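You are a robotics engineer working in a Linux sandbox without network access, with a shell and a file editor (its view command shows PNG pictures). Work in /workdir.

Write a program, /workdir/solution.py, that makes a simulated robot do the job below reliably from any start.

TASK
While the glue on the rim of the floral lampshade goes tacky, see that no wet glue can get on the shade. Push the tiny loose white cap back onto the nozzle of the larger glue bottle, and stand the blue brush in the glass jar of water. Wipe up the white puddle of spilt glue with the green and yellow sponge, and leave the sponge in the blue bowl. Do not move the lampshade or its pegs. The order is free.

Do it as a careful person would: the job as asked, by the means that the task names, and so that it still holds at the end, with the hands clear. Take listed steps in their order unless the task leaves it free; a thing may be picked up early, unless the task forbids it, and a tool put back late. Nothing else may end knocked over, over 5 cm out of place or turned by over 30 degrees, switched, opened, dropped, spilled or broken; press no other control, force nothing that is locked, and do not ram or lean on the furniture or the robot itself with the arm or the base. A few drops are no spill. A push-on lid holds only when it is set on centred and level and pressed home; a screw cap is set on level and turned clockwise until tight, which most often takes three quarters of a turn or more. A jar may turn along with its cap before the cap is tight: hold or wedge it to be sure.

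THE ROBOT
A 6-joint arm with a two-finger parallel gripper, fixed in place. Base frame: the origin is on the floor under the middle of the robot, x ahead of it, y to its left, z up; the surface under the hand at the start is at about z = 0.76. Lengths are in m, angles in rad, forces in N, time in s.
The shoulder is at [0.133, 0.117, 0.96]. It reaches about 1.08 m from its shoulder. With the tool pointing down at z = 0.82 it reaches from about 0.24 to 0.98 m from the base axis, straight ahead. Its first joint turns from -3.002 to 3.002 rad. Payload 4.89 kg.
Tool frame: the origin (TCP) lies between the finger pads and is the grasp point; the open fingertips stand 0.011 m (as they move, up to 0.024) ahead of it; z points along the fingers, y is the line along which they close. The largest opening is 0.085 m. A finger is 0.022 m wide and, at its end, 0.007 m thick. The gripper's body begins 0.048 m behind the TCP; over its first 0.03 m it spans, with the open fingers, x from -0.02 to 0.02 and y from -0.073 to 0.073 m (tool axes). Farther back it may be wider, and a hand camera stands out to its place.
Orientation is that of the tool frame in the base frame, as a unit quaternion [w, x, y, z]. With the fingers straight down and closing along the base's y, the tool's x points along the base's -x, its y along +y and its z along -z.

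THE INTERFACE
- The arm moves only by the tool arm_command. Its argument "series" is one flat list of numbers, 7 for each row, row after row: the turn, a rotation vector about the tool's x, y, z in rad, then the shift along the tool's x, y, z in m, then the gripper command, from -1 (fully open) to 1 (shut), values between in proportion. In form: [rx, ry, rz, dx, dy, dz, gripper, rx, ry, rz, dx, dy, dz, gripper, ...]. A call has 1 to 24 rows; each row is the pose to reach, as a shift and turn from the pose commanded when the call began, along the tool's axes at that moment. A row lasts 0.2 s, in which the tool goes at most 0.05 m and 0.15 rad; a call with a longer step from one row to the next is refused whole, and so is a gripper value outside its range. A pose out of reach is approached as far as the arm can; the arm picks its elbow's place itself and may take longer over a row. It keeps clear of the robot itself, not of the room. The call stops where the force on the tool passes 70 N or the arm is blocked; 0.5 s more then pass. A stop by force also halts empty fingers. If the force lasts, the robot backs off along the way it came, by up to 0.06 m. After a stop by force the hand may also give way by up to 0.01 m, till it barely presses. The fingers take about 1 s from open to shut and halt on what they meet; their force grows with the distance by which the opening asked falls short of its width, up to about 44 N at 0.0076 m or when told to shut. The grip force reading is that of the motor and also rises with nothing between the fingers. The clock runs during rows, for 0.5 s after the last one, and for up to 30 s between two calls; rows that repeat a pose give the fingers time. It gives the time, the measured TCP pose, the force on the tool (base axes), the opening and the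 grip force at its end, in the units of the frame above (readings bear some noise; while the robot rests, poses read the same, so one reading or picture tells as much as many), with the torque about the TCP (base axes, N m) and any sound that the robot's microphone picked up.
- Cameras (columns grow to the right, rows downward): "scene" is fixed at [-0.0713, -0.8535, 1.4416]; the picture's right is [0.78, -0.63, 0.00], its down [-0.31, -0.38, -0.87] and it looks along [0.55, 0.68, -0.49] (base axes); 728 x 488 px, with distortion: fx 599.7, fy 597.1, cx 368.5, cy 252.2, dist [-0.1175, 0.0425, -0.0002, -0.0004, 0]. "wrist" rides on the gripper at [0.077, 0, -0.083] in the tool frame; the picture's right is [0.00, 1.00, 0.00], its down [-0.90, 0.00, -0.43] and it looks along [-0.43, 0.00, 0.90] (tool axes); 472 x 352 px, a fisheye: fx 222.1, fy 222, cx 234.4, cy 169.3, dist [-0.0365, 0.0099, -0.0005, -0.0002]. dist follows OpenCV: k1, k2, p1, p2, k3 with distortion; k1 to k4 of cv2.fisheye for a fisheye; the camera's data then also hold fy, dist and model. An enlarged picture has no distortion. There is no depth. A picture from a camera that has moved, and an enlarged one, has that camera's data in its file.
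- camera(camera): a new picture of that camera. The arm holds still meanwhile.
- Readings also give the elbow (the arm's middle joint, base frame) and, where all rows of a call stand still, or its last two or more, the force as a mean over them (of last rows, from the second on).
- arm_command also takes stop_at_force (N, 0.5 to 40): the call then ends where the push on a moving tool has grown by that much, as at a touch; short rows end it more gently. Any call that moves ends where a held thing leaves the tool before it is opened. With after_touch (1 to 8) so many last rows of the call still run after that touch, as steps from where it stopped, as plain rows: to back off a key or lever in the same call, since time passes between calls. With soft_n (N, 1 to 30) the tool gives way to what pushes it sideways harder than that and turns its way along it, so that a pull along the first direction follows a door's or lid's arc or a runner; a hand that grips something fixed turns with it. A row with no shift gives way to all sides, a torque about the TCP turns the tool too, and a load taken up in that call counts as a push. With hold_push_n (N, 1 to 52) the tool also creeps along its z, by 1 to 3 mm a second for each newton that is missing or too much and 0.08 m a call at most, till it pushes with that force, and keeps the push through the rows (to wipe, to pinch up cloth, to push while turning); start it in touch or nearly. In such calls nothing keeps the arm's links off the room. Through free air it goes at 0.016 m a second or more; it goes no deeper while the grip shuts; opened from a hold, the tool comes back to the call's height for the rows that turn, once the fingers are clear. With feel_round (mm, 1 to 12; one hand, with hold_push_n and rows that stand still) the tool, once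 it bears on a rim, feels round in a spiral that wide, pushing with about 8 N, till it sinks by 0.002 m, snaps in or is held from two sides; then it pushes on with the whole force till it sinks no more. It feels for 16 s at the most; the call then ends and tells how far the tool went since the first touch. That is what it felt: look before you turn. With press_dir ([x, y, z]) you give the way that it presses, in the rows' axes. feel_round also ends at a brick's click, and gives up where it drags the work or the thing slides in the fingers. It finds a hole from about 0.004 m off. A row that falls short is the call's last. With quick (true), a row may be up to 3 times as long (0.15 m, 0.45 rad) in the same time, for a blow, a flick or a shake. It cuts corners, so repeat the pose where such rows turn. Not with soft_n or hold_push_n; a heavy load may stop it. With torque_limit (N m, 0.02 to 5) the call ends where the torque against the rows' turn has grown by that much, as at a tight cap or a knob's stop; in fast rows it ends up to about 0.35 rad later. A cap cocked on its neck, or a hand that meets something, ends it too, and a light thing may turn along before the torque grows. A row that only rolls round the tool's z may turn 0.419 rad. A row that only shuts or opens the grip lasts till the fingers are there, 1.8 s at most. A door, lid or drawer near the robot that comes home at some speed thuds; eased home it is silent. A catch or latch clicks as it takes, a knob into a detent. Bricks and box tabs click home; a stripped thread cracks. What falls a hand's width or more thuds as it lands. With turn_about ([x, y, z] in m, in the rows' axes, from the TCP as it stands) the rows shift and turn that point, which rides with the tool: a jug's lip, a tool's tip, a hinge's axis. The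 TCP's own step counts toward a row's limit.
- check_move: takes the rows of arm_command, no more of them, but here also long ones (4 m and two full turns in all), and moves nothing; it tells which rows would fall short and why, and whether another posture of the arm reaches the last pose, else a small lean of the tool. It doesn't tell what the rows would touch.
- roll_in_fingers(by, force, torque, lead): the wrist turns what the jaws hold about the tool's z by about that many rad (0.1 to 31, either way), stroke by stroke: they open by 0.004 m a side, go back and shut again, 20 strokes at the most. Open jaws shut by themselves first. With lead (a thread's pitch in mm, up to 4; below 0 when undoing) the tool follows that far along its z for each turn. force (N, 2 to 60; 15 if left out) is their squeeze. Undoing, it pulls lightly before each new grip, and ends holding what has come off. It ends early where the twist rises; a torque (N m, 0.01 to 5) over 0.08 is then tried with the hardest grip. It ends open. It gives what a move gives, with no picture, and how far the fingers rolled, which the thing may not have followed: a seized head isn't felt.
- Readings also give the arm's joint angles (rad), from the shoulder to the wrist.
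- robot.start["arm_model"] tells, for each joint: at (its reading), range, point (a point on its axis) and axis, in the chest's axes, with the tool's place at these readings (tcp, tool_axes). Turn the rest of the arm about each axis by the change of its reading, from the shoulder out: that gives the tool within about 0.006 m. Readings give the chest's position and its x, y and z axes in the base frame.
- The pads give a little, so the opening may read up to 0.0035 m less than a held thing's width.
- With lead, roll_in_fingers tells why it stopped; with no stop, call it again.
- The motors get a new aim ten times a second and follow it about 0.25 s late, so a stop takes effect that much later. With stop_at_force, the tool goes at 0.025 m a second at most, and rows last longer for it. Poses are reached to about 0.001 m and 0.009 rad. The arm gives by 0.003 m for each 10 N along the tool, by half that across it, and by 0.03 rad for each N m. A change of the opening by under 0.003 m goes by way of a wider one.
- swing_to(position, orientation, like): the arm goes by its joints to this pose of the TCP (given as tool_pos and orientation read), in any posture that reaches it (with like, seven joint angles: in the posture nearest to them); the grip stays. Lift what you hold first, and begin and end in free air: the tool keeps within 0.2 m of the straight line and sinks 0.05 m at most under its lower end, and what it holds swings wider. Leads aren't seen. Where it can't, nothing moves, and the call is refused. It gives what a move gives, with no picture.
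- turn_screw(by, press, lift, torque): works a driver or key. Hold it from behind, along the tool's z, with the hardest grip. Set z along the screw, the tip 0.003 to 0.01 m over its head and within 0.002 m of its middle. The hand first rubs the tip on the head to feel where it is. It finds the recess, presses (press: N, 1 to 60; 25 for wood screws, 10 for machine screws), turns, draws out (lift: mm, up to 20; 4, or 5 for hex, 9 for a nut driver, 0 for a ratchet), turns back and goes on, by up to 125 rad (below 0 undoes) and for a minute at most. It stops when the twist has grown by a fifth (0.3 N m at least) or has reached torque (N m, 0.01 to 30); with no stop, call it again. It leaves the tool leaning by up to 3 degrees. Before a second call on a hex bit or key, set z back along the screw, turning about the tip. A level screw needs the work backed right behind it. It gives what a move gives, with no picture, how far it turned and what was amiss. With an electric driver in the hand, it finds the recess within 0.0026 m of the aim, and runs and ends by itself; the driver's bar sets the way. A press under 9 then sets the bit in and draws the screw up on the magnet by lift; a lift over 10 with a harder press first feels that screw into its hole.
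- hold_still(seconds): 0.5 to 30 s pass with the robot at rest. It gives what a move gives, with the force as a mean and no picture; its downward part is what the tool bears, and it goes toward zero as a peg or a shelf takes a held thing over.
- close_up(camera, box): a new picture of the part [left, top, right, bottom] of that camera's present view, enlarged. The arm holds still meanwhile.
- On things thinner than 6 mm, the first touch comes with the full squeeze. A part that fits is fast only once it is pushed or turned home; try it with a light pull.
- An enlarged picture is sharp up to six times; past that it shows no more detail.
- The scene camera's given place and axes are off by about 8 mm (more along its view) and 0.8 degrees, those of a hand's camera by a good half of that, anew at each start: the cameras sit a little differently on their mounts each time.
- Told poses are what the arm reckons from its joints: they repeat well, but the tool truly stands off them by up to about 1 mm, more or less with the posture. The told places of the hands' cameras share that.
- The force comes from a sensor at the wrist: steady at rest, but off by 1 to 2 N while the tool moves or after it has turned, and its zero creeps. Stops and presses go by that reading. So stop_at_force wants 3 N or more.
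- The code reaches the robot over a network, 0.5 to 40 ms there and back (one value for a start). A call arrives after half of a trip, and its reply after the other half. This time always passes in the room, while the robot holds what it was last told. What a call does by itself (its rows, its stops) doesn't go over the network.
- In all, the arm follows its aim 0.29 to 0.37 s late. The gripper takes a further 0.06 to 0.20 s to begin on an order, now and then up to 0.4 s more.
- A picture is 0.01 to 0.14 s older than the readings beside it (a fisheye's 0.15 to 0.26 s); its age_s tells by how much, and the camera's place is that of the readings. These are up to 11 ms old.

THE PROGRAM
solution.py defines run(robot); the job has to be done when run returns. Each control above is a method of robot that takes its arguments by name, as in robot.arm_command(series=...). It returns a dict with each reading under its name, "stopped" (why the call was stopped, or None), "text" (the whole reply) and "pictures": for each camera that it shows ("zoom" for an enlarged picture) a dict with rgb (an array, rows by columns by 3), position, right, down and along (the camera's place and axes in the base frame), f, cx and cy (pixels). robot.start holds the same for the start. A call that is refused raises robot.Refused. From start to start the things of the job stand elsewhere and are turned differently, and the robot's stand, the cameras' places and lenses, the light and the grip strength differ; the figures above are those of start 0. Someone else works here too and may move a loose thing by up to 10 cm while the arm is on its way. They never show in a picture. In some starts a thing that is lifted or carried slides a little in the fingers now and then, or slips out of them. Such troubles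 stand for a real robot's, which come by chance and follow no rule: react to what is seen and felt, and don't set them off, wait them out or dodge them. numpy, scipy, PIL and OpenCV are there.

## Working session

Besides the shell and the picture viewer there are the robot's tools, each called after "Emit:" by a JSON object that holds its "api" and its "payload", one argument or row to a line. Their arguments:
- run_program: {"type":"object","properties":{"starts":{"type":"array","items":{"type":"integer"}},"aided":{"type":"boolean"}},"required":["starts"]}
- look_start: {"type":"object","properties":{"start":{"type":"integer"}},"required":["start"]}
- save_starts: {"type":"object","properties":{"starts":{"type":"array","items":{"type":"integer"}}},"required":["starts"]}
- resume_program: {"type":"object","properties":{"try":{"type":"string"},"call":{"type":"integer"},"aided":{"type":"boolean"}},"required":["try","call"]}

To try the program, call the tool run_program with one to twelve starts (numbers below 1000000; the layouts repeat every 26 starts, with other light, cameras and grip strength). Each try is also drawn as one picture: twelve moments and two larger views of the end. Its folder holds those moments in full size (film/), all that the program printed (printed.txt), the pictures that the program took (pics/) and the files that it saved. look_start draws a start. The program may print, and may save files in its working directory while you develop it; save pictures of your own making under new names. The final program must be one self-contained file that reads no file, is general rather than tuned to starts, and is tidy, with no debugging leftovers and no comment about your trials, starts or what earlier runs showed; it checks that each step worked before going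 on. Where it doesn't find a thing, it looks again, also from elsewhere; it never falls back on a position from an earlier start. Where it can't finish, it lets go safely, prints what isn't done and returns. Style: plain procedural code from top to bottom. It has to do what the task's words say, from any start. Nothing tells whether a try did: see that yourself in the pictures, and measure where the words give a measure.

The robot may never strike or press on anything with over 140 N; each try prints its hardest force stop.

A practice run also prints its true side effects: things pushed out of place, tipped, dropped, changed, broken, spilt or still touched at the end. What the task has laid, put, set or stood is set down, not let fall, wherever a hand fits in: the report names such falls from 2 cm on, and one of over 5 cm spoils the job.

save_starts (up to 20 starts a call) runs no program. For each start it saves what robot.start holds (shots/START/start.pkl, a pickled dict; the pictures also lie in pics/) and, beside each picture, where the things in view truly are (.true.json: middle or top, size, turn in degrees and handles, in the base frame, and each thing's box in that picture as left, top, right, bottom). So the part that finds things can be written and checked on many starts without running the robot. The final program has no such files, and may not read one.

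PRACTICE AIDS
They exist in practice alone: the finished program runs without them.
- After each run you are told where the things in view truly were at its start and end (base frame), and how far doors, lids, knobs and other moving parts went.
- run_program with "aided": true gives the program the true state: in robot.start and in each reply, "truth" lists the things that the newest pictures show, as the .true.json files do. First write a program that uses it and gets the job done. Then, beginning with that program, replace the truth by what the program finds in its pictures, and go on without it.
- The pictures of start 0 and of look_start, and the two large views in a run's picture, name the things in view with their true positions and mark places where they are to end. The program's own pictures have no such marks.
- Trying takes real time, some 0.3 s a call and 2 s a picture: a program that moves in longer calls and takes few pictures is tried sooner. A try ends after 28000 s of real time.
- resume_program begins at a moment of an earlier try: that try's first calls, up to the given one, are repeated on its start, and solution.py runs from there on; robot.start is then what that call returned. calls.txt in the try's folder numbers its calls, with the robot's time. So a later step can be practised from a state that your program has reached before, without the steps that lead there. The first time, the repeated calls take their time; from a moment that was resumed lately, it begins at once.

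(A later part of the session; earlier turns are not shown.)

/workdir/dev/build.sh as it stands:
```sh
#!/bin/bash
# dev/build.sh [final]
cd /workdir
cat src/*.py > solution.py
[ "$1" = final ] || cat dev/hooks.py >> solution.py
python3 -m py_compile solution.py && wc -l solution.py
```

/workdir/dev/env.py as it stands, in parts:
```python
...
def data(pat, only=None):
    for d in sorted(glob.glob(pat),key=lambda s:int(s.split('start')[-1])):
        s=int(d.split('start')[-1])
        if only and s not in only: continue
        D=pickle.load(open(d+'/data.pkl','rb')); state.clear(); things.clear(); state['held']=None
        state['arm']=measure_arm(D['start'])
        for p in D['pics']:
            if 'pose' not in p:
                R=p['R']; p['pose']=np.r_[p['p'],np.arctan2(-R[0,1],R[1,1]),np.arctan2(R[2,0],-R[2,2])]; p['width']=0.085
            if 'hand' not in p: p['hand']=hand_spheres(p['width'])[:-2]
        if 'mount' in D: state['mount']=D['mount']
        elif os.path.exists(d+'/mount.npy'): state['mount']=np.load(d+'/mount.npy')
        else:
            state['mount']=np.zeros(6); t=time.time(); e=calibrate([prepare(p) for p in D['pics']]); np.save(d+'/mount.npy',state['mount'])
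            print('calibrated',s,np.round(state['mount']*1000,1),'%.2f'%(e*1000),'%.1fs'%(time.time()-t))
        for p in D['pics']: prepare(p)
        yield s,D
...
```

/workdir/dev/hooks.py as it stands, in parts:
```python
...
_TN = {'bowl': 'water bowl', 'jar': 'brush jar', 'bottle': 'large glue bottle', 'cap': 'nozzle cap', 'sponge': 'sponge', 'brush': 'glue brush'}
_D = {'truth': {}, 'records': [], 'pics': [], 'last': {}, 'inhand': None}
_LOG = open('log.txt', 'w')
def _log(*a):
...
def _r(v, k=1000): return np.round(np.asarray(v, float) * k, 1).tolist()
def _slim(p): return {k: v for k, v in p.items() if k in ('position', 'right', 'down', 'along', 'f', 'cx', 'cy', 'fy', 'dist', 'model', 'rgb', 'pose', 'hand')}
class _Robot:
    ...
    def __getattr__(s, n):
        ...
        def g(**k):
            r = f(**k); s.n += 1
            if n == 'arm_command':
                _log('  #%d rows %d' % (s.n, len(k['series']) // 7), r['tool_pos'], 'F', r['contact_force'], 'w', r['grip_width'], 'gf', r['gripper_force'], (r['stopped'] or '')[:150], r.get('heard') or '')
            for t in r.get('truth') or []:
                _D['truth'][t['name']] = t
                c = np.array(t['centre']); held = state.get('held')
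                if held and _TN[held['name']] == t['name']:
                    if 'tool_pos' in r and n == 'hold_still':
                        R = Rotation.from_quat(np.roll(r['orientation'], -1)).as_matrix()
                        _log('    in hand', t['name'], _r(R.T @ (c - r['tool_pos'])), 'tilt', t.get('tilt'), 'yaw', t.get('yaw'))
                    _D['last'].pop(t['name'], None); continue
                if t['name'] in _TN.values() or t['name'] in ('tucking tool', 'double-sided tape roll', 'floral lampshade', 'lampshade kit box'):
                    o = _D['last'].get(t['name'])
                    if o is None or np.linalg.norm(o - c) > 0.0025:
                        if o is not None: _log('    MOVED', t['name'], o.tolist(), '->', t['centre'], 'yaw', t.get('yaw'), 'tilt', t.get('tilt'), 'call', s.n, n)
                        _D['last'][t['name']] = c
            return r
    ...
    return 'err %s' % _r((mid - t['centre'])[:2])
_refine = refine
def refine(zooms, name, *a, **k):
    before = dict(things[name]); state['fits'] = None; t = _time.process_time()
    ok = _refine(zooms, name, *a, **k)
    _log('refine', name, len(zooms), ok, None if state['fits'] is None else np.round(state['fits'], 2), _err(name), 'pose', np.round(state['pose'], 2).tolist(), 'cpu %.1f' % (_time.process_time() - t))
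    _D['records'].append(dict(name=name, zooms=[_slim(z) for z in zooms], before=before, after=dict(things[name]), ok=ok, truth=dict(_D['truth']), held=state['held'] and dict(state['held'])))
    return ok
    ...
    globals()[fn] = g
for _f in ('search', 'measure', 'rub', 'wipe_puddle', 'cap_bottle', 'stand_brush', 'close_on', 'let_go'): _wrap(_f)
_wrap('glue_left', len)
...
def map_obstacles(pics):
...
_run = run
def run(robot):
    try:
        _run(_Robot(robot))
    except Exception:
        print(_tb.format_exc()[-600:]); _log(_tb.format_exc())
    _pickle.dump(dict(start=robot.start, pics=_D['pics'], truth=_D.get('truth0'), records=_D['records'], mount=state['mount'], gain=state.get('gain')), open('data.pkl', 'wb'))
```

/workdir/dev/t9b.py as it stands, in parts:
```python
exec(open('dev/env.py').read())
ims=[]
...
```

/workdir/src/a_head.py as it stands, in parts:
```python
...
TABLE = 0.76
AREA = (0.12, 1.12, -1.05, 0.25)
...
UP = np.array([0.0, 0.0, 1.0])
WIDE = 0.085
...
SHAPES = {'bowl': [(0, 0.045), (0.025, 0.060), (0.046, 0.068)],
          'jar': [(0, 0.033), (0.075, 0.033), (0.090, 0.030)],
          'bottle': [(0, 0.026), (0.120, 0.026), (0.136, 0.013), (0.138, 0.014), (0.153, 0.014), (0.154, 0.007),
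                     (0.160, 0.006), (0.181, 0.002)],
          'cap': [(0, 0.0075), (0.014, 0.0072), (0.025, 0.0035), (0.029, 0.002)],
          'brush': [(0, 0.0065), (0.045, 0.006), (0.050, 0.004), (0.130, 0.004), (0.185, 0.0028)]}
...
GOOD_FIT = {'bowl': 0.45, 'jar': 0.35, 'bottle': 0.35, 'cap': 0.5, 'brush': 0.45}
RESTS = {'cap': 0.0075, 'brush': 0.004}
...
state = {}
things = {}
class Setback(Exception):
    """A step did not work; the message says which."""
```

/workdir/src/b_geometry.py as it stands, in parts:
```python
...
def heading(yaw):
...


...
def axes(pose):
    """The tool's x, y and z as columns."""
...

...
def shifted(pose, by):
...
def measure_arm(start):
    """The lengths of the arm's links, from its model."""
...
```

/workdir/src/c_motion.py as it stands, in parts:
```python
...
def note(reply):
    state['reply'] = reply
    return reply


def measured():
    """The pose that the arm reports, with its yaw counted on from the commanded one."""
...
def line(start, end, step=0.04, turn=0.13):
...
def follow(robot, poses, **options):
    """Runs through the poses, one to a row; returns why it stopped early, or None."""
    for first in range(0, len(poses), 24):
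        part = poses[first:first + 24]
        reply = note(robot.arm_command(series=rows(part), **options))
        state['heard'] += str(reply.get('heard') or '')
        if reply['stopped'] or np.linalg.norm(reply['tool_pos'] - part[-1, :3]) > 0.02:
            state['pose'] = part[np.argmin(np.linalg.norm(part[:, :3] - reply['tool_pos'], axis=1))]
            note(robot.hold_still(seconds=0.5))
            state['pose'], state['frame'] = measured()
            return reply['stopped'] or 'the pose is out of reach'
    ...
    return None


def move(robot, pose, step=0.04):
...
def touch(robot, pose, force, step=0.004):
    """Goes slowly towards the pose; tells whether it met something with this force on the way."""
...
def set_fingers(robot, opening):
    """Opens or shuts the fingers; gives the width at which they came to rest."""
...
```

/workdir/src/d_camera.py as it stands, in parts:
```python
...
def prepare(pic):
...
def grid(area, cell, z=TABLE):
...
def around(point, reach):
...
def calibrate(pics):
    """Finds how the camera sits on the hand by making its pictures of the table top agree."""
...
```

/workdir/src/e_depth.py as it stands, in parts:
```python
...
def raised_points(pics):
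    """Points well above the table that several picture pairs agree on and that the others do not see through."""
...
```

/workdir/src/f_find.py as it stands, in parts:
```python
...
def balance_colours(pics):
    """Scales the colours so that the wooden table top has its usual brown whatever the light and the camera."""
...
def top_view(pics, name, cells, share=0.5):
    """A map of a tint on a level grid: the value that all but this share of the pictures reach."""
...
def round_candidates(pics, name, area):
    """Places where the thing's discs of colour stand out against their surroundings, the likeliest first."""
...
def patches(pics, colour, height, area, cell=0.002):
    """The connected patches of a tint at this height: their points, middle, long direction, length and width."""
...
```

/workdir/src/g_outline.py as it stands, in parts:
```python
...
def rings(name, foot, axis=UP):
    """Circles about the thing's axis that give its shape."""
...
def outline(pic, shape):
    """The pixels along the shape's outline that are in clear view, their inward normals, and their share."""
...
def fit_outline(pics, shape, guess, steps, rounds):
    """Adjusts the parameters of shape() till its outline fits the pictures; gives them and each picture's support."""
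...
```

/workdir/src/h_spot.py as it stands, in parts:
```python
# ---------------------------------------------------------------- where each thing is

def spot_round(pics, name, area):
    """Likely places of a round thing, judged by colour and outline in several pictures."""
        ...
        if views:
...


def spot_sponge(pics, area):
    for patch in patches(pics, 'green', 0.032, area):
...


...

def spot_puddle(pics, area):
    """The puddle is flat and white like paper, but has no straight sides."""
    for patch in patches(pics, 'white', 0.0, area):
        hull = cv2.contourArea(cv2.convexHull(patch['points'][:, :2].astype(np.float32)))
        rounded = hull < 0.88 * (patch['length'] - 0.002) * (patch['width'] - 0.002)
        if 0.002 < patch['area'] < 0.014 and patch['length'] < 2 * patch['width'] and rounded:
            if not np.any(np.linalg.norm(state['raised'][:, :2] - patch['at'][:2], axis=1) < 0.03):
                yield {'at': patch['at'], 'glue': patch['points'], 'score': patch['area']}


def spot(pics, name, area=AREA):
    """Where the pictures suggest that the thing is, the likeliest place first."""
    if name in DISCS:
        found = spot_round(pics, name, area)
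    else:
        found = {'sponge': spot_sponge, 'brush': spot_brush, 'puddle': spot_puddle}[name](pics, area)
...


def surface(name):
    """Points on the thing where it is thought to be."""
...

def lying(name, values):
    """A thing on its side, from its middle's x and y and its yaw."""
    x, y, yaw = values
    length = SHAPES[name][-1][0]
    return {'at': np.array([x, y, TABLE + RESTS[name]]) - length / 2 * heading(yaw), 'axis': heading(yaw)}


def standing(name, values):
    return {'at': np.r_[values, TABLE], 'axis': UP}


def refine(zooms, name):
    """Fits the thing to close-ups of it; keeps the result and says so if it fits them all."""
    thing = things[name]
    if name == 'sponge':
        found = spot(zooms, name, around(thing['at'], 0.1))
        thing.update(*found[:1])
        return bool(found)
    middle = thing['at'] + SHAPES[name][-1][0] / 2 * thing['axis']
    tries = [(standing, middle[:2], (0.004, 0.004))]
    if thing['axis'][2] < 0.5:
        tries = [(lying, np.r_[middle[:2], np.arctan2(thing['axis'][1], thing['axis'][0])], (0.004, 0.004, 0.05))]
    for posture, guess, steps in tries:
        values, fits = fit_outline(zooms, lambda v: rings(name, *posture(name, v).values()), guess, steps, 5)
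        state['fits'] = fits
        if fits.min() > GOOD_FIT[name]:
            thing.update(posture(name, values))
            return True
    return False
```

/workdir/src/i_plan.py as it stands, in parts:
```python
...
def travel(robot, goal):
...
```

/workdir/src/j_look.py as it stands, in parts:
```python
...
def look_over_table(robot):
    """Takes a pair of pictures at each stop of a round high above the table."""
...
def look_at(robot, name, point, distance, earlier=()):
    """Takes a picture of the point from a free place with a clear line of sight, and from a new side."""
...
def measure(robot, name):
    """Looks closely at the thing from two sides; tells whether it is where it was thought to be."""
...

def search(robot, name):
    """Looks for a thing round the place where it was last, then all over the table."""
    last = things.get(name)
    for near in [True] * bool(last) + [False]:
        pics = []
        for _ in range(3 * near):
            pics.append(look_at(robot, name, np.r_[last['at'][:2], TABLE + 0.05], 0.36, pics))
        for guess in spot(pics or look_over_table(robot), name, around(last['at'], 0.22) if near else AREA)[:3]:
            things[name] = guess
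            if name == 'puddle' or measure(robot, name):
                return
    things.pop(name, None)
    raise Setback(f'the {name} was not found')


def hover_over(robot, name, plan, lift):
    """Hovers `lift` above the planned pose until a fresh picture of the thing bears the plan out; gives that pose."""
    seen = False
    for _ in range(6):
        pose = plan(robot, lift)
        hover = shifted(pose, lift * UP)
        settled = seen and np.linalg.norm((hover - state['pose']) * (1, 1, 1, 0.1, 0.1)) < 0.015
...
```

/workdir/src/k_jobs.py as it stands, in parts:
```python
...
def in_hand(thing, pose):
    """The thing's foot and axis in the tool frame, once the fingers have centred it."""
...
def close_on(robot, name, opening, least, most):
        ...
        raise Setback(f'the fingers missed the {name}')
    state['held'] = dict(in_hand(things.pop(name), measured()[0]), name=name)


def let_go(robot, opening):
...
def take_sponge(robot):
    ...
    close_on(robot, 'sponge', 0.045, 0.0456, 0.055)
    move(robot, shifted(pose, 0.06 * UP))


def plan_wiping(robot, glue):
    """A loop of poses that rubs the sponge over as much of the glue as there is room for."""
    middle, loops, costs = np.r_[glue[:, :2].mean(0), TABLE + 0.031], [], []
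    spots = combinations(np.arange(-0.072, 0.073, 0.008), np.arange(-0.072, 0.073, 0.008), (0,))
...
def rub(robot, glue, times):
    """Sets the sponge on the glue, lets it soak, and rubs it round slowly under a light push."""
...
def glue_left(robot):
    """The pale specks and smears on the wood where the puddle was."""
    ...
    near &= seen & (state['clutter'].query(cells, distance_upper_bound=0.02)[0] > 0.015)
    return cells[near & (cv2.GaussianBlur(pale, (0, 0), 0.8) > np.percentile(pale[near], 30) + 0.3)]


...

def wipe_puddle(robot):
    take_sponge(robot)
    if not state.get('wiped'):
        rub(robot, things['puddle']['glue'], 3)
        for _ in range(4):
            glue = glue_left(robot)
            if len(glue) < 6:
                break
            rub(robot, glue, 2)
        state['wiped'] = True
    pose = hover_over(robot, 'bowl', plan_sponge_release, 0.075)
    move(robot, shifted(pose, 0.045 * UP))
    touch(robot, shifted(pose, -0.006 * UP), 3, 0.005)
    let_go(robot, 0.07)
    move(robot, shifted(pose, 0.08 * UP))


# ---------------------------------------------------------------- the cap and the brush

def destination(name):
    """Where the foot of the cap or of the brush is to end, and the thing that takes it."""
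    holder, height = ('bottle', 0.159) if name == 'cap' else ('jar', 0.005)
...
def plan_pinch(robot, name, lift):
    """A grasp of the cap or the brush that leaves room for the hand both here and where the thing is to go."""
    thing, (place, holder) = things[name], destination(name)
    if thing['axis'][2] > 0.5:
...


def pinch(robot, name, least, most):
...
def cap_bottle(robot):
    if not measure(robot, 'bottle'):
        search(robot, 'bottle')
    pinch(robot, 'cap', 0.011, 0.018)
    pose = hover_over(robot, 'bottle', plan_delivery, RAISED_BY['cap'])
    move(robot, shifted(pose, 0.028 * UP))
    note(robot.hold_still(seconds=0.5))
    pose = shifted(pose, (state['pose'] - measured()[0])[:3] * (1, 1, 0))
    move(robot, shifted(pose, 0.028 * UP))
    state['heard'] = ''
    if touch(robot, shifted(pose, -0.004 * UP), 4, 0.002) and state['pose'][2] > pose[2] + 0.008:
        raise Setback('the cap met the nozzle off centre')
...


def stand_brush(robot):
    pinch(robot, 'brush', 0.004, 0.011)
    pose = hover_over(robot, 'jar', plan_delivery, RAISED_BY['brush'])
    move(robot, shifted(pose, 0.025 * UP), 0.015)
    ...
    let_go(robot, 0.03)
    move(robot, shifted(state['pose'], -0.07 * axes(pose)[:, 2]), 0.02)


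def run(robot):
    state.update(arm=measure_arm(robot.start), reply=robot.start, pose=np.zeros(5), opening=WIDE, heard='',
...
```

View /workdir/dev/m.png

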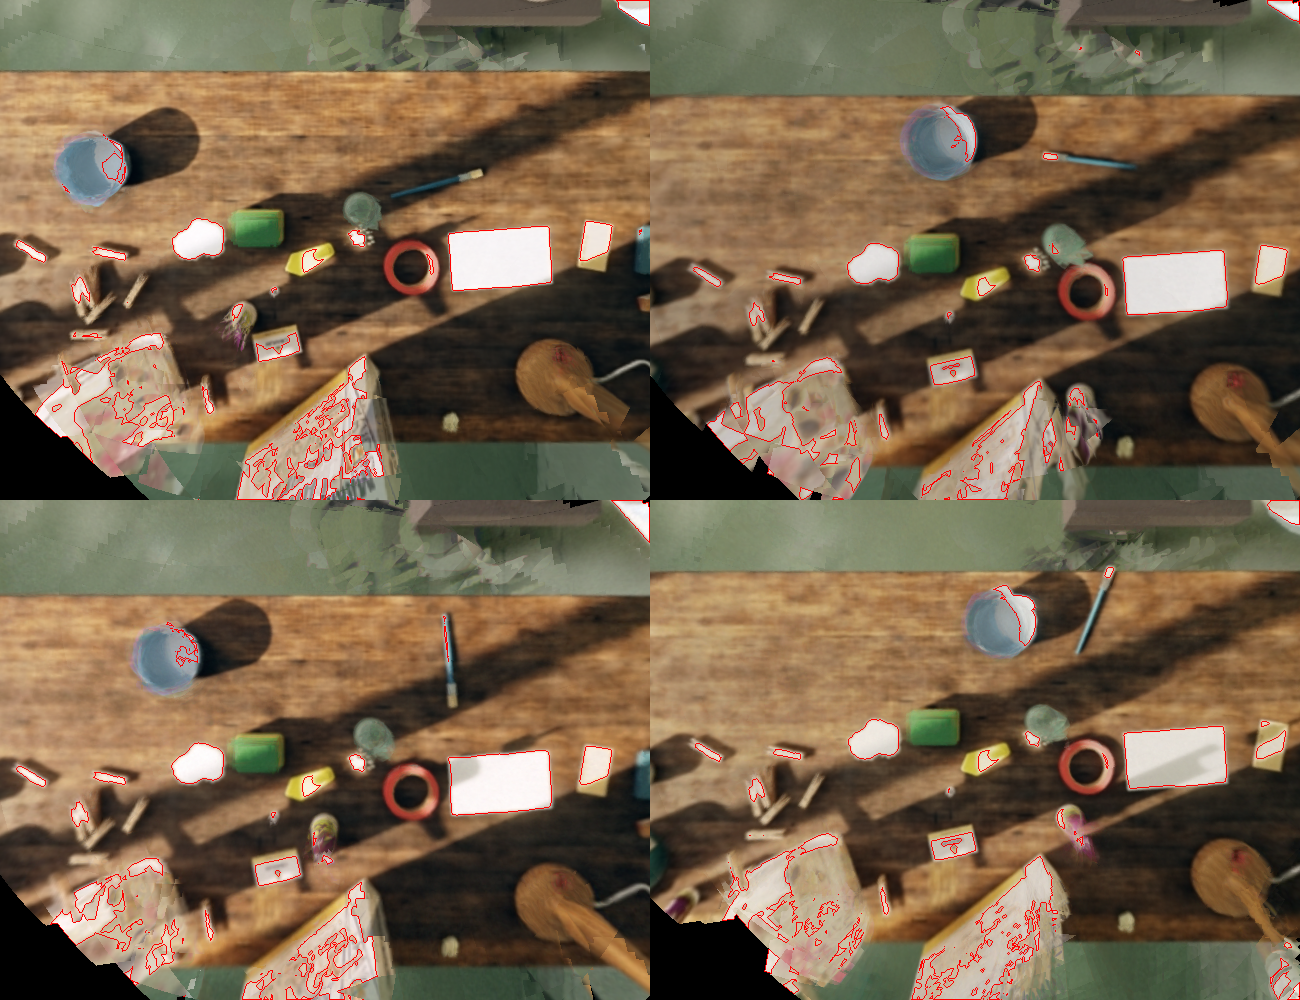

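```bash
cd /workdir && python3 - <<'E'
import re
def sub(path, old, new, count=1):
    s=open(path).read(); assert old in s, (path, old[:60]); open(path,'w').write(s.replace(old,new,count))
def between(path, start, end, new):
    s=open(path).read(); i=s.index(start); j=s.index(end,i+1) if end else len(s); open(path,'w').write(s[:i]+new+s[j:])

between('src/h_spot.py','def spot_round','def spot_sponge','''def standing(name, values):
    return {'at': np.r_[values, TABLE], 'axis': UP}


def lying(name, values):
    """A thing on its side, from its middle's x and y and its yaw."""
    x, y, yaw = values
    return {'at': np.array([x, y, TABLE + RESTS[name]]) - SHAPES[name][-1][0] / 2 * heading(yaw), 'axis': heading(yaw)}


def fit_round(pics, name, middle, yaws, rounds):
    """The thing near this middle that fits the pictures best: lying along one of the yaws, or standing for None."""
    found = []
    for yaw in yaws:
        posture, guess = (standing, middle[:2]) if yaw is None else (lying, np.r_[middle[:2], yaw])
        steps = (0.0045, 0.0045, 0.009 / SHAPES[name][-1][0])[:len(guess)]
        values, fits = fit_outline(pics, lambda v: rings(name, *posture(name, v).values()), guess, steps, rounds)
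        found.append(dict(posture(name, values), fits=fits))
    return max(found, key=lambda thing: thing['fits'].mean())


def spot_round(pics, name, area):
    """Likely places of a round thing, judged by colour and outline in several pictures."""
    yaws = ANY_WAY if name == 'cap' and name in state['last'] else [None]
    for colour, foot in round_candidates(pics, name, area)[:5]:
        views = [pic for pic in pics if outline(pic, rings(name, foot))[2] > 0.7]
        views = sorted(views, key=lambda pic: np.linalg.norm(pic['position'] - foot))[:8]
        if views:
            thing = fit_round(views[::1 + len(views) // 5], name, foot, yaws, 2)
            yield dict(thing, score=colour * thing['fits'].mean() ** 2)


''')
between('src/h_spot.py','def spot_puddle','def spot(','''def spot_puddle(pics, area):
    """The puddle is white from all sides and has bare wood round it, like paper, but it has no corners."""
    for patch in patches(pics, 'white', 0.0, area):
        hull = cv2.contourArea(cv2.convexHull(patch['points'][:, :2].astype(np.float32)))
        rounded = 1 - hull / (patch['length'] * patch['width'])
        if 0.002 < patch['area'] < 0.014 and patch['length'] < 2 * patch['width']:
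            cells = grid(around(patch['at'], patch['length'] / 2 + 0.03), 0.002)
            far = cKDTree(patch['points']).query(cells)[0]
            flat = top_view(pics, 'white', cells, 0.2)[far < 0.002].mean()
            bare = np.maximum(top_view(pics, 'pale', cells, 0.7), top_view(pics, 'gaudy', cells, 0.7)) < 0.5
            if flat > 0.7 and bare[(far > 0.008) & (far < 0.022)].mean() > 0.65 and rounded > 0.15:
                yield {'at': patch['at'], 'glue': patch['points'], 'score': patch['area'] * rounded * flat}


''')
between('src/h_spot.py','def lying(name, values):\n    """A thing on its side, from its middle\'s x and y and its yaw."""\n    x, y, yaw = values\n    length',None,'''def refine(zooms, name):
    """Fits the thing to close-ups of it; keeps the result and says so if it fits them all."""
    thing = things[name]
    if name == 'sponge':
        found = spot(zooms, name, around(thing['at'], 0.1))
        thing.update(*found[:1])
        return bool(found)
    yaws = [None if thing['axis'][2] > 0.5 else np.arctan2(thing['axis'][1], thing['axis'][0])]
    if name == 'cap' and len(zooms) > 1:
        yaws += ANY_WAY
    found = fit_round(zooms, name, thing['at'] + SHAPES[name][-1][0] / 2 * thing['axis'], yaws, 5)
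    if found['fits'].min() > GOOD_FIT[name]:
        thing.update(found)
    return found['fits'].min() > GOOD_FIT[name]


''')
sub('src/a_head.py',"RESTS = ","ANY_WAY = [None, *np.radians(np.arange(0, 360, 60))]\nRESTS = ")
sub('src/c_motion.py',"    state['reply'] = reply\n    return reply","    state['reply'] = reply\n    state['heard'] += str(reply.get('heard') or '')\n    return reply")
sub('src/c_motion.py',"        state['heard'] += str(reply.get('heard') or '')\n        if reply['stopped']","        if reply['stopped']")

between('src/j_look.py','def search','def hover_over','''def search(robot, name):
    """Looks for a thing round the place where it was last, then all over the table."""
    if name in things:
        state['last'][name] = things.pop(name)['at']
    last = state['last'].setdefault(name, None)
    for near in [False] if last is None else [True, False]:
        pics = []
        for _ in range(3 * near):
            pics.append(look_at(robot, name, np.r_[last[:2], TABLE + 0.05], 0.36, pics))
        for guess in spot(pics or look_over_table(robot), name, around(last, 0.22) if near else AREA)[:3]:
            things[name] = guess
            if name == 'puddle' or measure(robot, name):
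                return
            del things[name]
    raise Setback(f'the {name} was not found')


''')
sub('src/j_look.py',"""    seen = False
    for _ in range(6):""","""    seen = False
    if name not in things:
        search(robot, name)
    for _ in range(6):""")
sub('src/k_jobs.py',"""    state['held'] = dict(in_hand(things.pop(name), measured()[0]), name=name)
""","""    state['held'] = dict(in_hand(things.pop(name), measured()[0]), name=name, least=least, taken=state['pose'])
""")
sub('src/k_jobs.py',"> np.percentile(pale[near], 30) + 0.3)]","> np.percentile(pale[near], 30) + 0.8)]")
between('src/k_jobs.py','def wipe_puddle','# ------','''def wipe_puddle(robot):
    for name in ('puddle', 'bowl'):
        if name not in things:
            search(robot, name)
    if not state['held']:
        take_sponge(robot)
    for _ in range(5):
        if things['puddle'].get('wiped'):
            break
        rub(robot, things['puddle'].get('left', things['puddle']['glue']), 3)
        things['puddle']['left'] = glue_left(robot)
        things['puddle']['wiped'] = len(things['puddle']['left']) < 4
    pose = hover_over(robot, 'bowl', plan_sponge_release, 0.075)
    move(robot, shifted(pose, 0.045 * UP))
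    touch(robot, shifted(pose, -0.006 * UP), 3, 0.005)
    let_go(robot, 0.07)
    move(robot, shifted(pose, 0.08 * UP))
    enlarge(robot, photo(robot), surface('bowl'), 0.025)


''')
sub('src/k_jobs.py',"""    if not measure(robot, 'bottle'):
        search(robot, 'bottle')
    pinch(robot, 'cap', 0.011, 0.018)
""","""    if not state['held']:
        if 'bottle' not in things or not measure(robot, 'bottle'):
            search(robot, 'bottle')
        pinch(robot, 'cap', 0.011, 0.018)
        enlarge(robot, photo(robot), state['pose'][:3] + 0.012 * state['frame'][:, 2], 0.035)
""")
sub('src/k_jobs.py',"""    pose = shifted(pose, (state['pose'] - measured()[0])[:3] * (1, 1, 0))
    move(robot, shifted(pose, 0.028 * UP))
""","""    pose = shifted(pose, (state['pose'] - measured()[0])[:3] * (1, 1, 0))
    move(robot, shifted(pose, 0.028 * UP))
    enlarge(robot, photo(robot), state['pose'][:3] + 0.012 * state['frame'][:, 2], 0.035)
""")
sub('src/k_jobs.py',"""    move(robot, shifted(pose, 0.06 * UP))
    if 'snap' not in state['heard']:
        raise Setback('the cap did not snap home')
""","""    move(robot, shifted(pose, 0.06 * UP))
    things['cap'] = {'at': destination('cap')[0], 'axis': UP}
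    enlarge(robot, photo(robot), surface('cap'), 0.025)
    if 'snap' not in state['heard']:
        print('the cap did not snap home')
""")
sub('src/k_jobs.py',"""    pinch(robot, 'brush', 0.004, 0.011)
    pose""","""    if 'jar' not in things:
        search(robot, 'jar')
    if not state['held']:
        pinch(robot, 'brush', 0.004, 0.011)
        photo(robot)
    pose""")
sub('src/k_jobs.py',"""    move(robot, shifted(state['pose'], -0.07 * axes(pose)[:, 2]), 0.02)
""","""    move(robot, shifted(state['pose'], -0.07 * axes(pose)[:, 2]), 0.02)
    move(robot, shifted(state['pose'], 0.08 * UP))
    photo(robot)
""")
sub('src/k_jobs.py',"""    if name == 'brush'""" if False else """    thing, (place, holder) = things[name], destination(name)""","""    thing, (place, holder) = things[name], destination(name)""")
between('src/k_jobs.py','def run(robot)',None,'''# ---------------------------------------------------------------- the whole job

def survey(robot):
    move(robot, np.r_[state['pose'][:2], 1.16, 0, 0])
    pics = look_over_table(robot)
    calibrate(pics)
    pics = [prepare(pic) for pic in pics]
    balance_colours(pics)
    state['raised'] = raised_points(pics)
    for name in ('bottle', 'jar', 'bowl', 'sponge', 'brush', 'cap', 'puddle'):
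        for guess in spot(pics, name)[:1]:
            things[name] = guess
    map_obstacles(pics)


def recover(robot):
    """Brings the hand back into free air; a thing that has left the fingers is to be looked for below them."""
    note(robot.hold_still(seconds=1))
    held = state['held']
    if held and state['reply']['grip_width'] < held['least']:
        state['last'][held['name']] = state['pose'][:3] + state['frame'] @ (held['at'] / 2)
        state['held'] = None
    if not state['held']:
        set_fingers(robot, max(state['opening'], 0.036))
    follow(robot, line(state['pose'], shifted(state['pose'], 0.06 * UP), 0.02))


def run(robot):
    state.update(arm=measure_arm(robot.start), reply=robot.start, pose=np.zeros(5), opening=WIDE, heard='',
                 mount=np.zeros(6), held=None, last={})
    state['pose'], state['frame'] = measured()
    survey(robot)
    for job in (wipe_puddle, cap_bottle, stand_brush):
        for _ in range(4):
            try:
                job(robot)
                break
            except (Setback, robot.Refused) as setback:
                print(f'{job.__name__}: {setback}'[:150])
                recover(robot)
        if state['held']:
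            let_go(robot, 0.07)
    travel(robot, np.r_[0.5, -0.3, 1.16, 0, 0])


''')
# hooks
sub('dev/hooks.py',"""    before = dict(things[name]); state['fits'] = None; t = _time.process_time()""","""    before = dict(things[name]); state['fits'] = None; t = _time.process_time()""")
sub('dev/hooks.py',"_refine = refine\n","""_fit_round = fit_round
def fit_round(*a, **k):
    r = _fit_round(*a, **k); state['fits'] = r['fits']; return r
_enlarge = enlarge
def enlarge(robot, *a, **k):
    z = _enlarge(robot, *a, **k)
    _D['zooms'].append(dict(_slim(z), n=robot.n, truth=dict(_D['truth']), held=state['held'] and dict(state['held']))); return z
_photo = photo
def photo(robot):
    z = _photo(robot)
    held = state['held']
    if held:
        t = _D['truth'].get(_TN[held['name']]); p, R = measured()
        if t:
            mid = held['at'] + (SHAPES[held['name']][-1][0] / 2 * held['axis'] if held['name'] != 'sponge' else 0.016 * np.array([0, 0, -1]))
            _log('    in hand', held['name'], 'off', _r(R.T @ (np.array(t['centre']) - p[:3]) - mid), 'tilt', t.get('tilt'), 'yaw', t.get('yaw'), 'hand', np.round(np.degrees(p[3:])).tolist(), 'n', robot.n)
    if 'fixed' in state: _D['photos'].append(dict(_slim(z), n=robot.n, truth=dict(_D['truth']), held=held and dict(held)))
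    return z
_refine = refine
""")
between('dev/hooks.py',"                    if 'tool_pos' in r and n == 'hold_still':","                    _D['last'].pop","")
sub('dev/hooks.py',"'pics': [],","'pics': [], 'zooms': [], 'photos': [],")
sub('dev/hooks.py',"records=_D['records'],","records=_D['records'], zooms=_D['zooms'], photos=_D['photos'],")
sub('dev/hooks.py',"'close_on', 'let_go')","'close_on', 'let_go', 'recover')")
sub('dev/env.py',"state['held']=None","state['held']=None; state['last']={}")
E
cat > dev/t9.py <<'E'
exec(open('dev/env.py').read())
for pat in ('runs/012_start*','runs/013_start*','runs/015_start*'):
  for s,D in data(pat):
    pics=D['pics']; balance_colours(pics)
    print(s,[(np.round(t['at'][:2],2).tolist(),round(float(t['score'])*1e4,1)) for t in spot(pics,'puddle')[:3]],end='; ')
E
python3 dev/t9.py; dev/build.sh
```

```text
1 [([0.6, -0.6], 15.4), ([0.6, 0.19], 6.6)]; 4 [([0.6, -0.65], 14.9), ([0.6, 0.14], 7.0)]; 5 [([0.65, -0.56], 15.2), ([0.65, 0.23], 5.1)]; 8 [([0.65, -0.61], 14.4), ([0.65, 0.19], 6.9)]; 10 [([0.6, -0.65], 15.4), ([0.6, 0.14], 6.7)]; 12 [([0.6, -0.6], 14.5), ([0.6, 0.19], 6.4)]; 20 [([0.6, -0.6], 15.2), ([0.6, 0.19], 7.1)]; 24 [([0.55, -0.65], 15.8), ([0.55, 0.14], 7.4)]; 25 [([0.65, -0.65], 14.7), ([0.65, 0.14], 6.2)]; 28 [([0.64, -0.66], 15.9), ([0.65, 0.14], 6.6)]; 43 [([0.65, -0.56], 14.3)]; 48 [([0.6, -0.6], 14.6), ([0.6, 0.19], 6.8)]; 1 [([0.6, -0.6], 15.1), ([0.6, 0.19], 6.1)]; 4 [([0.6, -0.65], 14.7), ([0.94, -0.92], 7.5), ([0.6, 0.14], 6.5)]; 5 [([0.65, -0.56], 14.0)]; 8 [([0.64, -0.6], 15.4), ([0.65, 0.19], 6.3)]; 25 [([0.65, -0.65], 15.0), ([0.65, 0.14], 6.2)]; 48 [([0.6, -0.61], 14.7), ([0.6, 0.19], 6.3)]; 0 [([0.6, -0.6], 13.9)]; 1124 solution.py
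```

Emit:
{"api": "run_program", "payload": {
  "starts": [52,1,4,24],
  "aided": true
}}

```text
start 52: the program ran to its end; ended at 290 s after 234 calls; force stops 0; side effects: none; picture: runs/016_start52/film.png
truly, at the start (base frame, m): glue nozzle middle [0.753, -0.213, 0.919], turned -1.0 degrees; glue brush middle [0.34, -0.164, 0.764], turned 158.0 degrees; brush jar middle [0.56, -0.27, 0.805], turned -90.0 degrees; sponge middle [0.57, -0.48, 0.776]; water bowl middle [0.372, -0.354, 0.783], turned -10.0 degrees
truly, at the end (base frame, m): glue nozzle middle [0.753, -0.212, 0.919], turned -3.0 degrees; glue brush middle [0.54, -0.264, 0.846], turned -16.0 degrees; brush jar middle [0.56, -0.27, 0.805], turned -90.0 degrees; sponge middle [0.373, -0.353, 0.79]; water bowl middle [0.372, -0.354, 0.783], turned -10.0 degrees; nozzle cap middle [0.753, -0.212, 0.934], turned -119.0 degrees; tucking tool middle [0.636, -0.381, 0.765], turned -65.0 degrees; large glue bottle middle [0.753, -0.212, 0.834], turned -3.0 degrees; double-sided tape roll middle [0.65, -0.18, 0.766], turned -90.0 degrees
truly, parts that move: kit box lid turns from 0 (shut) to 170 (open) degrees: 0 at the start, 0 to 0 on the way, 0 at the end; peg lever turns from 0 (shut) to 15 (open) degrees: 7.3 at the start, 7.3 to 7.3 on the way, 7.3 at the end; peg lever turns from 0 (shut) to 15 (open) degrees: 7.3 at the start, 7.3 to 7.3 on the way, 7.3 at the end; peg lever turns from 0 (shut) to 15 (open) degrees: 7.3 at the start, 7.3 to 7.3 on the way, 7.3 at the end; peg lever turns from 0 (shut) to 15 (open) degrees: 7.3 at the start, 7.3 to 7.3 on the way, 7.3 at the end; peg lever turns from 0 (shut) to 15 (open) degrees: -0 at the start, -0 to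 -0 on the way, -0 at the end; lamp switch turns from -11 (shut) to 11 (open) degrees: -11 at the start, -11 to -11 on the way, -11 at the end; peg lever turns from 0 (shut) to 15 (open) degrees: 7.3 at the start, 7.3 to 7.3 on the way, 7.3 at the end

start 1: the program ran to its end; ended at 585 s after 517 calls; force stops 0; side effects: none; picture: runs/016_start1/film.png
truly, at the start (base frame, m): glue nozzle middle [0.851, -0.166, 0.919], turned -106.0 degrees; glue brush middle [0.323, -0.152, 0.764], turned 49.0 degrees; brush jar middle [0.729, -0.282, 0.805], turned -92.0 degrees; sponge middle [0.57, -0.48, 0.776]; water bowl middle [0.415, -0.51, 0.783], turned -75.0 degrees; double-sided tape roll middle [0.65, -0.18, 0.766], turned -90.0 degrees; tucking tool middle [0.636, -0.382, 0.765], turned -65.0 degrees; large glue bottle middle [0.851, -0.166, 0.834], turned -106.0 degrees; nozzle cap middle [0.7, -0.45, 0.774], turned -90.0 degrees; kit box lid middle [0.922, -0.389, 0.914], turned to 0.0 degrees (shut 0.0, open 170.0); lampshade kit box middle [0.937, -0.371, 0.914], turned -52.0 degrees; lining panel middle [0.635, 0.0, 0.76], turned -86.0 degrees
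truly, at the end (base frame, m): glue nozzle middle [0.851, -0.166, 0.919], turned -106.0 degrees; glue brush middle [0.753, -0.277, 0.855], turned -166.0 degrees; brush jar middle [0.729, -0.282, 0.805], turned -92.0 degrees; sponge middle [0.416, -0.51, 0.79]; water bowl middle [0.415, -0.51, 0.783], turned -75.0 degrees; tucking tool middle [0.636, -0.382, 0.765], turned -65.0 degrees; double-sided tape roll middle [0.65, -0.18, 0.766], turned -90.0 degrees
truly, parts that move: kit box lid turns from 0 (shut) to 170 (open) degrees: 0 at the start, 0 to 0 on the way, 0 at the end; peg lever turns from 0 (shut) to 15 (open) degrees: 7.3 at the start, 7.3 to 7.3 on the way, 7.3 at the end; peg lever turns from 0 (shut) to 15 (open) degrees: 7.3 at the start, 7.3 to 7.3 on the way, 7.3 at the end; peg lever turns from 0 (shut) to 15 (open) degrees: 7.3 at the start, 7.3 to 7.3 on the way, 7.3 at the end; peg lever turns from 0 (shut) to 15 (open) degrees: -0 at the start, -0 to -0 on the way, -0 at the end; peg lever turns from 0 (shut) to 15 (open) degrees: 7.3 at the start, 7.3 to 7.3 on the way, 7.3 at the end; lamp switch turns from -11 (shut) to 11 (open) degrees: -11 at the start, -11 to -11 on the way, -11 at the end; peg lever turns from 0 (shut) to 15 (open) degrees: -0 at the start, -0 to -0 on the way, -0 at the end
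g: the bottle was not found
g: there is no room for the hand
g: there is no room for the hand
g: there is no room for the hand
g: the fingers missed the brush

start 4: the program ran to its end; ended at 326 s after 250 calls; force stops 0; side effects: sponge was dropped, not set down; picture: runs/016_start4/film.png
truly, at the start (base frame, m): glue nozzle middle [0.747, -0.562, 0.919], turned 96.0 degrees; glue brush middle [0.487, -0.179, 0.764], turned 105.0 degrees; brush jar middle [0.535, -0.331, 0.805], turned 70.0 degrees; sponge middle [0.57, -0.53, 0.776]; water bowl middle [0.45, -0.837, 0.783], turned -20.0 degrees; lining panel middle [0.635, -0.05, 0.76], turned -86.0 degrees; light bulb middle [0.865, 0.05, 1.087], turned -90.0 degrees; shade ring middle [0.865, 0.05, 1.03], turned -90.0 degrees; swing tag middle [0.61, 0.14, 0.76], turned -10.0 degrees; double-sided tape roll middle [0.65, -0.23, 0.766], turned -90.0 degrees; lamp switch middle [0.815, 0.05, 0.796], turned to -11.0 degrees (shut -11.0, open 11.0); wooden lamp base middle [0.865, 0.05, 0.909], turned -90.0 degrees; ink pad lid middle [0.62, 0.246, 0.775], turned to -0.0 degrees (shut 0.0, open 115.0); ink pad middle [0.62, 0.25, 0.767], turned -5.0 degrees; rubber stamp middle [0.72, 0.25, 0.792], turned -75.0 degrees
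truly, at the end (base frame, m): glue nozzle middle [0.748, -0.562, 0.919], turned 96.0 degrees; glue brush middle [0.526, -0.349, 0.846], turned 61.0 degrees; brush jar middle [0.535, -0.331, 0.805], turned 70.0 degrees; sponge middle [0.617, -0.685, 0.776]; water bowl middle [0.45, -0.837, 0.783], turned -20.0 degrees; nozzle cap middle [0.748, -0.562, 0.934], turned -90.0 degrees; double-sided tape roll middle [0.65, -0.23, 0.766], turned -90.0 degrees; tucking tool middle [0.636, -0.431, 0.765], turned -65.0 degrees
truly, parts that move: lamp switch turns from -11 (shut) to 11 (open) degrees: -11 at the start, -11 to -11 on the way, -11 at the end; ink pad lid turns from 0 (shut) to 115 (open) degrees: -0 at the start, -0 to -0 on the way, -0 at the end; peg lever turns from 0 (shut) to 15 (open) degrees: 7.3 at the start, 7.3 to 7.3 on the way, 7.3 at the end; peg lever turns from 0 (shut) to 15 (open) degrees: 7.3 at the start, 7.3 to 7.3 on the way, 7.3 at the end; peg lever turns from 0 (shut) to 15 (open) degrees: 7.3 at the start, 7.3 to 7.3 on the way, 7.3 at the end; kit box lid turns from 0 (shut) to 170 (open) degrees: 0 at the start, 0 to 0 on the way, 0 at the end; peg lever turns from 0 (shut) to 15 (open) degrees: 7.3 at the start, 7.3 to 7.3 on the way, 7.3 at the end; peg lever turns from 0 (shut) to 15 (open) degrees: -0 at the start, -0 to -0 on the way, -0 at the end
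g: there is no room for the hand
g: there is no room for the hand
g: there is no room for the hand
g: there is no room for the hand
g: the fingers missed the brush

start 24: the program ran to its end; ended at 276 s after 212 calls; force stops 0; side effects: none; picture: runs/016_start24/film.png
truly, at the start (base frame, m): glue nozzle middle [0.616, -0.559, 0.919], turned -10.0 degrees; glue brush middle [0.306, -0.235, 0.764], turned -81.0 degrees; brush jar middle [0.503, -0.303, 0.805], turned -91.0 degrees; sponge middle [0.52, -0.53, 0.776]; water bowl middle [0.337, -0.791, 0.783], turned -134.0 degrees
truly, at the end (base frame, m): glue nozzle middle [0.615, -0.559, 0.919], turned -12.0 degrees; glue brush middle [0.306, -0.235, 0.764], turned -81.0 degrees; brush jar middle [0.503, -0.303, 0.805], turned -91.0 degrees; sponge middle [0.338, -0.791, 0.79]; water bowl middle [0.337, -0.791, 0.783], turned -134.0 degrees; nozzle cap middle [0.615, -0.559, 0.934], turned -96.0 degrees; double-sided tape roll middle [0.6, -0.23, 0.766], turned -90.0 degrees; tucking tool middle [0.586, -0.431, 0.765], turned -65.0 degrees; large glue bottle middle [0.615, -0.559, 0.834], turned -12.0 degrees
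truly, parts that move: kit box lid turns from 0 (shut) to 170 (open) degrees: 0 at the start, 0 to 0 on the way, 0 at the end; lamp switch turns from -11 (shut) to 11 (open) degrees: -11 at the start, -11 to -11 on the way, -11 at the end; peg lever turns from 0 (shut) to 15 (open) degrees: 7.3 at the start, 7.3 to 7.3 on the way, 7.3 at the end; peg lever turns from 0 (shut) to 15 (open) degrees: 7.3 at the start, 7.3 to 7.3 on the way, 7.3 at the end; peg lever turns from 0 (shut) to 15 (open) degrees: 7.3 at the start, 7.3 to 7.3 on the way, 7.3 at the end; peg lever turns from 0 (shut) to 15 (open) degrees: 7.3 at the start, 7.3 to 7.3 on the way, 7.3 at the end; peg lever turns from 0 (shut) to 15 (open) degrees: 7.3 at the start, 7.3 to 7.3 on the way, 7.3 at the end; peg lever turns from 0 (shut) to 15 (open) degrees: -0 at the start, -0 to -0 on the way, -0 at the end
g: there is no room for the hand
g: there is no room for the hand
g: there is no room for the hand
g: there is no room for the hand
```

```bash
cd /workdir; cat > dev/lg.sh <<'E'
#!/bin/bash
# dev/lg.sh run_folder [width]: short log
grep -v ' #\|choose\|> close_on\|> let_go\|> glue_left\|calibrate' runs/$1/log.txt | sed 's/np.float64//g; s/ pose \[/ @[/' | cut -c1-${2:-150}
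E
chmod +x dev/lg.sh; for s in 1 4 24; do echo == $s; dev/lg.sh 016_start$s | head -48; done
```

```text
== 1
  78.6 things {'bottle': (0.13, 'err [1.2, -0.0]'), 'jar': (0.36, 'err [1.0, 0.1]'), 'bowl': (0.67, 'err [0.4, -0.2]'), 'sponge': (-0.0, 'err [-1.0, 1
  78.6 > wipe_puddle
 111.8 refine sponge 1 True None err [2.0, 0.0] @[0.57, -0.48, 0.89, -1.57, 0.0] cpu 0.0
 116.0     MOVED sponge [0.57, -0.48, 0.776] -> [0.573, -0.48, 0.776] yaw None tilt None call 95 arm_command
 118.6 > rub 3
 175.7     in hand sponge off [-0.4, -0.1, 4.5] tilt None yaw None hand [-90.0, -20.0] n 116
 175.7 < glue_left 0 cpu 0.2
 178.8     in hand sponge off [-1.0, 0.2, 5.1] tilt None yaw None hand [-90.0, -0.0] n 121
 178.8 refine bowl 1 True [0.9] err [1.6, -0.3] @[0.42, -0.51, 0.87, -1.57, 0.0] cpu 0.2
 188.0 > cap_bottle
 188.0 > measure bottle
 198.0 refine bottle 2 False [0.18 0.48] err [1.2, -0.0] @[0.84, -0.17, 1.08, 0.26, -0.35] cpu 0.5
 198.0 > search bottle
 209.8 > measure bottle
 217.4 refine bottle 2 False [0.15 0.37] err [0.4, -0.4] @[0.85, -0.15, 1.08, -1.31, -0.35] cpu 0.6
 217.4 > measure bottle
 225.8 refine bottle 2 False [0.09 0.02] err [-179.3, 116.1] @[0.66, -0.06, 1.08, 0.52, -0.35] cpu 0.4
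 225.8 > measure bottle
 234.7 refine bottle 2 False [0.08 0.14] err [-215.0, -222.4] @[0.63, -0.37, 1.08, -1.31, -0.35] cpu 0.5
 316.8 > measure bottle
 330.5 refine bottle 2 False [0.27 0.49] err [1.0, 0.1] @[0.84, -0.17, 1.08, 0.0, -0.35] cpu 0.4
 330.5 > measure bottle
 340.1 refine bottle 2 False [0.19 0.08] err [-42.4, -544.9] @[0.79, -0.64, 1.07, -1.31, -0.7] cpu 0.4
 340.1 > measure bottle
 349.2 refine bottle 2 False [0.16 0.2 ] err [-428.5, -304.0] @[0.44, -0.47, 1.08, -3.14, -0.35] cpu 0.5
 349.2 > recover
 352.6 > cap_bottle
 352.6 > search bottle
 366.6 > measure bottle
 375.1 refine bottle 2 False [0.48 0.2 ] err [0.1, -0.5] @[0.85, -0.15, 1.08, -1.57, -0.35] cpu 0.4
 375.1 > measure bottle
 383.3 refine bottle 2 False [0.14 0.02] err [-176.9, 116.5] @[0.66, -0.05, 1.08, 0.26, -0.35] cpu 0.6
 383.3 > measure bottle
 391.6 refine bottle 2 False [0.22 0.16] err [-116.0, -113.3] @[0.74, -0.29, 1.08, 2.09, -0.35] cpu 0.6
 474.8 > measure bottle
 487.0 refine bottle 2 False [0.28 0.5 ] err [0.8, -0.1] @[0.84, -0.17, 1.08, 0.0, -0.35] cpu 0.7
 487.0 > measure bottle
 487.0 > recover
 490.7 > cap_bottle
 490.7 > measure bottle
 490.7 > recover
 493.7 > cap_bottle
 493.7 > measure bottle
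 493.7 > recover
 496.7 > stand_brush
 504.1 refine brush 1 True [0.81] err [1.4, -2.5] @[0.29, -0.18, 0.86, -2.29, 0.7] cpu 0.3
 505.7     MOVED glue brush [0.323, -0.152, 0.764] -> [0.352, -0.195, 0.764] yaw 38.0 tilt 0 call 451 arm_command
 512.6 > recover
== 4
  80.3 things {'bottle': (0.27, 'err [2.2, -1.0]'), 'jar': (0.45, 'err [0.8, -0.3]'), 'bowl': (0.62, 'err [0.6, -1.2]'), 'sponge': (-0.0, 'err [1.0, 0
  80.3 > wipe_puddle
 113.6 refine sponge 1 True None err [2.0, 0.0] @[0.57, -0.53, 0.89, -1.57, 0.0] cpu 0.1
 121.5 > rub 3
 181.9     in hand sponge off [-0.7, 0.0, 4.5] tilt None yaw None hand [-60.0, -20.0] n 116
 181.9 < glue_left 0 cpu 0.2
 181.9 > recover
 185.2 > wipe_puddle
 185.2 > recover
 188.2 > wipe_puddle
 188.2 > recover
 191.2 > wipe_puddle
 191.2 > recover
 195.8 > cap_bottle
 195.8 > measure bottle
 204.5 refine bottle 2 True [0.36 0.56] err [1.8, 0.8] @[0.73, -0.57, 1.08, 0.26, -0.35] cpu 0.4
 210.4 refine cap 1 True [0.78] err [1.7, 1.0] @[0.69, -0.5, 0.86, 0.0, -0.35] cpu 0.2
 219.5     in hand cap off [1.5, 0.2, -0.1] tilt 0 yaw -90.0 hand [0.0, -20.0] n 151
 222.8     in hand cap off [1.5, 0.1, -0.4] tilt 0 yaw -90.0 hand [0.0, -20.0] n 156
 222.8 refine bottle 1 True [0.59] err [3.0, 0.7] @[0.74, -0.56, 0.99, 0.0, -0.35] cpu 0.2
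 227.9     in hand cap off [1.8, 0.4, -0.3] tilt 0 yaw -90.0 hand [0.0, -20.0] n 164
 241.2 > stand_brush
 247.8 refine brush 1 True [0.74] err [2.3, -2.6] @[0.5, -0.21, 0.86, -1.3, 0.17] cpu 0.3
 249.4     MOVED glue brush [0.487, -0.179, 0.764] -> [0.435, -0.195, 0.764] yaw 117.0 tilt 0 call 183 arm_command
 250.5     MOVED glue brush [0.435, -0.195, 0.764] -> [0.431, -0.196, 0.764] yaw 119.0 tilt 0 call 184 arm_command
 256.6 > recover
 260.9 > stand_brush
 263.2 refine brush 1 False [0.04] err [58.3, 14.4] @[0.5, -0.21, 0.86, -1.32, 0.17] cpu 0.3
 263.2 > search brush
 276.2 > measure brush
 284.0 refine brush 2 True [0.76 0.61] err [-0.1, -0.8] @[0.42, -0.2, 0.91, 0.26, -0.35] cpu 0.5
 288.8 refine brush 1 True [0.83] err [2.7, -2.5] @[0.45, -0.22, 0.86, -1.06, 0.17] cpu 0.3
 299.9     in hand brush off [3.6, 0.0, 1.3] tilt 0 yaw 120.0 hand [-61.0, 10.0] n 232
 309.0     in hand brush off [3.3, -0.2, 1.2] tilt 90 yaw 171.0 hand [60.0, -80.0] n 237
 309.0 refine jar 1 True [0.43] err [0.0, 1.3] @[0.52, -0.35, 1.0, 1.05, -1.39] cpu 0.2
== 24
  80.3 things {'bottle': (0.2, 'err [-0.9, -0.6]'), 'jar': (0.4, 'err [-1.0, 0.5]'), 'bowl': (0.61, 'err [-1.1, 0.7]'), 'sponge': (-0.0, 'err [-1.0, 1
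  80.3 > wipe_puddle
 113.5 refine sponge 1 True None err [-0.0, 0.0] @[0.52, -0.53, 0.89, -1.57, 0.0] cpu 0.0
 120.2 > rub 3
 179.1     in hand sponge off [-0.1, -0.3, 4.1] tilt None yaw None hand [-90.0, -20.0] n 116
 179.1 < glue_left 0 cpu 0.2
 182.4     in hand sponge off [-0.3, 0.5, 4.5] tilt None yaw None hand [-90.0, -0.0] n 121
 182.4 refine bowl 1 True [0.89] err [1.0, -0.1] @[0.34, -0.79, 0.87, -1.57, 0.0] cpu 0.2
 191.6 > cap_bottle
 191.6 > measure bottle
 200.6 refine bottle 2 False [0.26 0.51] err [-0.9, -0.6] @[0.6, -0.56, 1.08, 0.26, -0.35] cpu 0.4
 200.6 > search bottle
 212.8 > measure bottle
 221.6 refine bottle 2 True [0.39 0.48] err [1.1, -0.3] @[0.6, -0.55, 1.08, -0.79, -0.35] cpu 0.6
 228.7 refine cap 1 True [0.57] err [0.7, -1.0] @[0.65, -0.49, 0.86, -1.83, -0.52] cpu 0.2
 237.3     in hand cap off [0.6, -0.5, 0.2] tilt 0 yaw -91.0 hand [-105.0, -30.0] n 179
 240.6     in hand cap off [0.5, 0.3, -0.4] tilt 0 yaw -91.0 hand [-105.0, -30.0] n 184
 240.6 refine bottle 1 True [0.42] err [-0.4, -5.0] @[0.62, -0.55, 0.99, -1.83, -0.53] cpu 0.2
 245.6     in hand cap off [0.6, 0.2, -0.6] tilt 0 yaw -91.0 hand [-105.0, -30.0] n 192
 254.4     MOVED large glue bottle [0.616, -0.559, 0.834] -> [0.614, -0.56, 0.836] yaw -10.0 tilt 1 call 197 arm_command
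 258.6 > stand_brush
 259.7 > recover
 262.9 > stand_brush
 262.9 > recover
 266.2 > stand_brush
 266.2 > recover
 269.5 > stand_brush
 269.5 > recover
```

```bash
cd /workdir && cat > dev/t10.py <<'E'
exec(open('dev/env.py').read())
name=sys.argv[1]; pat=sys.argv[2]; N=int(sys.argv[3])
TN={'bowl': 'water bowl', 'jar': 'brush jar', 'bottle': 'large glue bottle', 'cap': 'nozzle cap', 'sponge': 'sponge', 'brush': 'glue brush'}
ims=[]
for s,D in data(pat):
    state['gain']=D['gain']; k=0
    for r in D['records']:
        if r['name']!=name: continue
        t=r['truth'][TN[name]]; c=np.array(t['centre'])
        if np.linalg.norm(r['before']['at'][:2]-c[:2])>0.02: continue
        for z in r['zooms']:
            k+=1
            if k>N: continue
            prepare(z); im=z['rgb'].copy()
            px,_,_=outline(z,rings(name,np.r_[c[:2],TABLE]))
            im[px[::3,1],px[::3,0]]=(255,0,0)
            cv2.putText(im,'%d'%s,(3,15),0,0.5,(255,255,0),1)
            ims.append(im)
sheet(ims,4,'dev/m.png',0.8)
E
python3 dev/t10.py bottle 'runs/016_start*' 3
```

```text
(no output)
```

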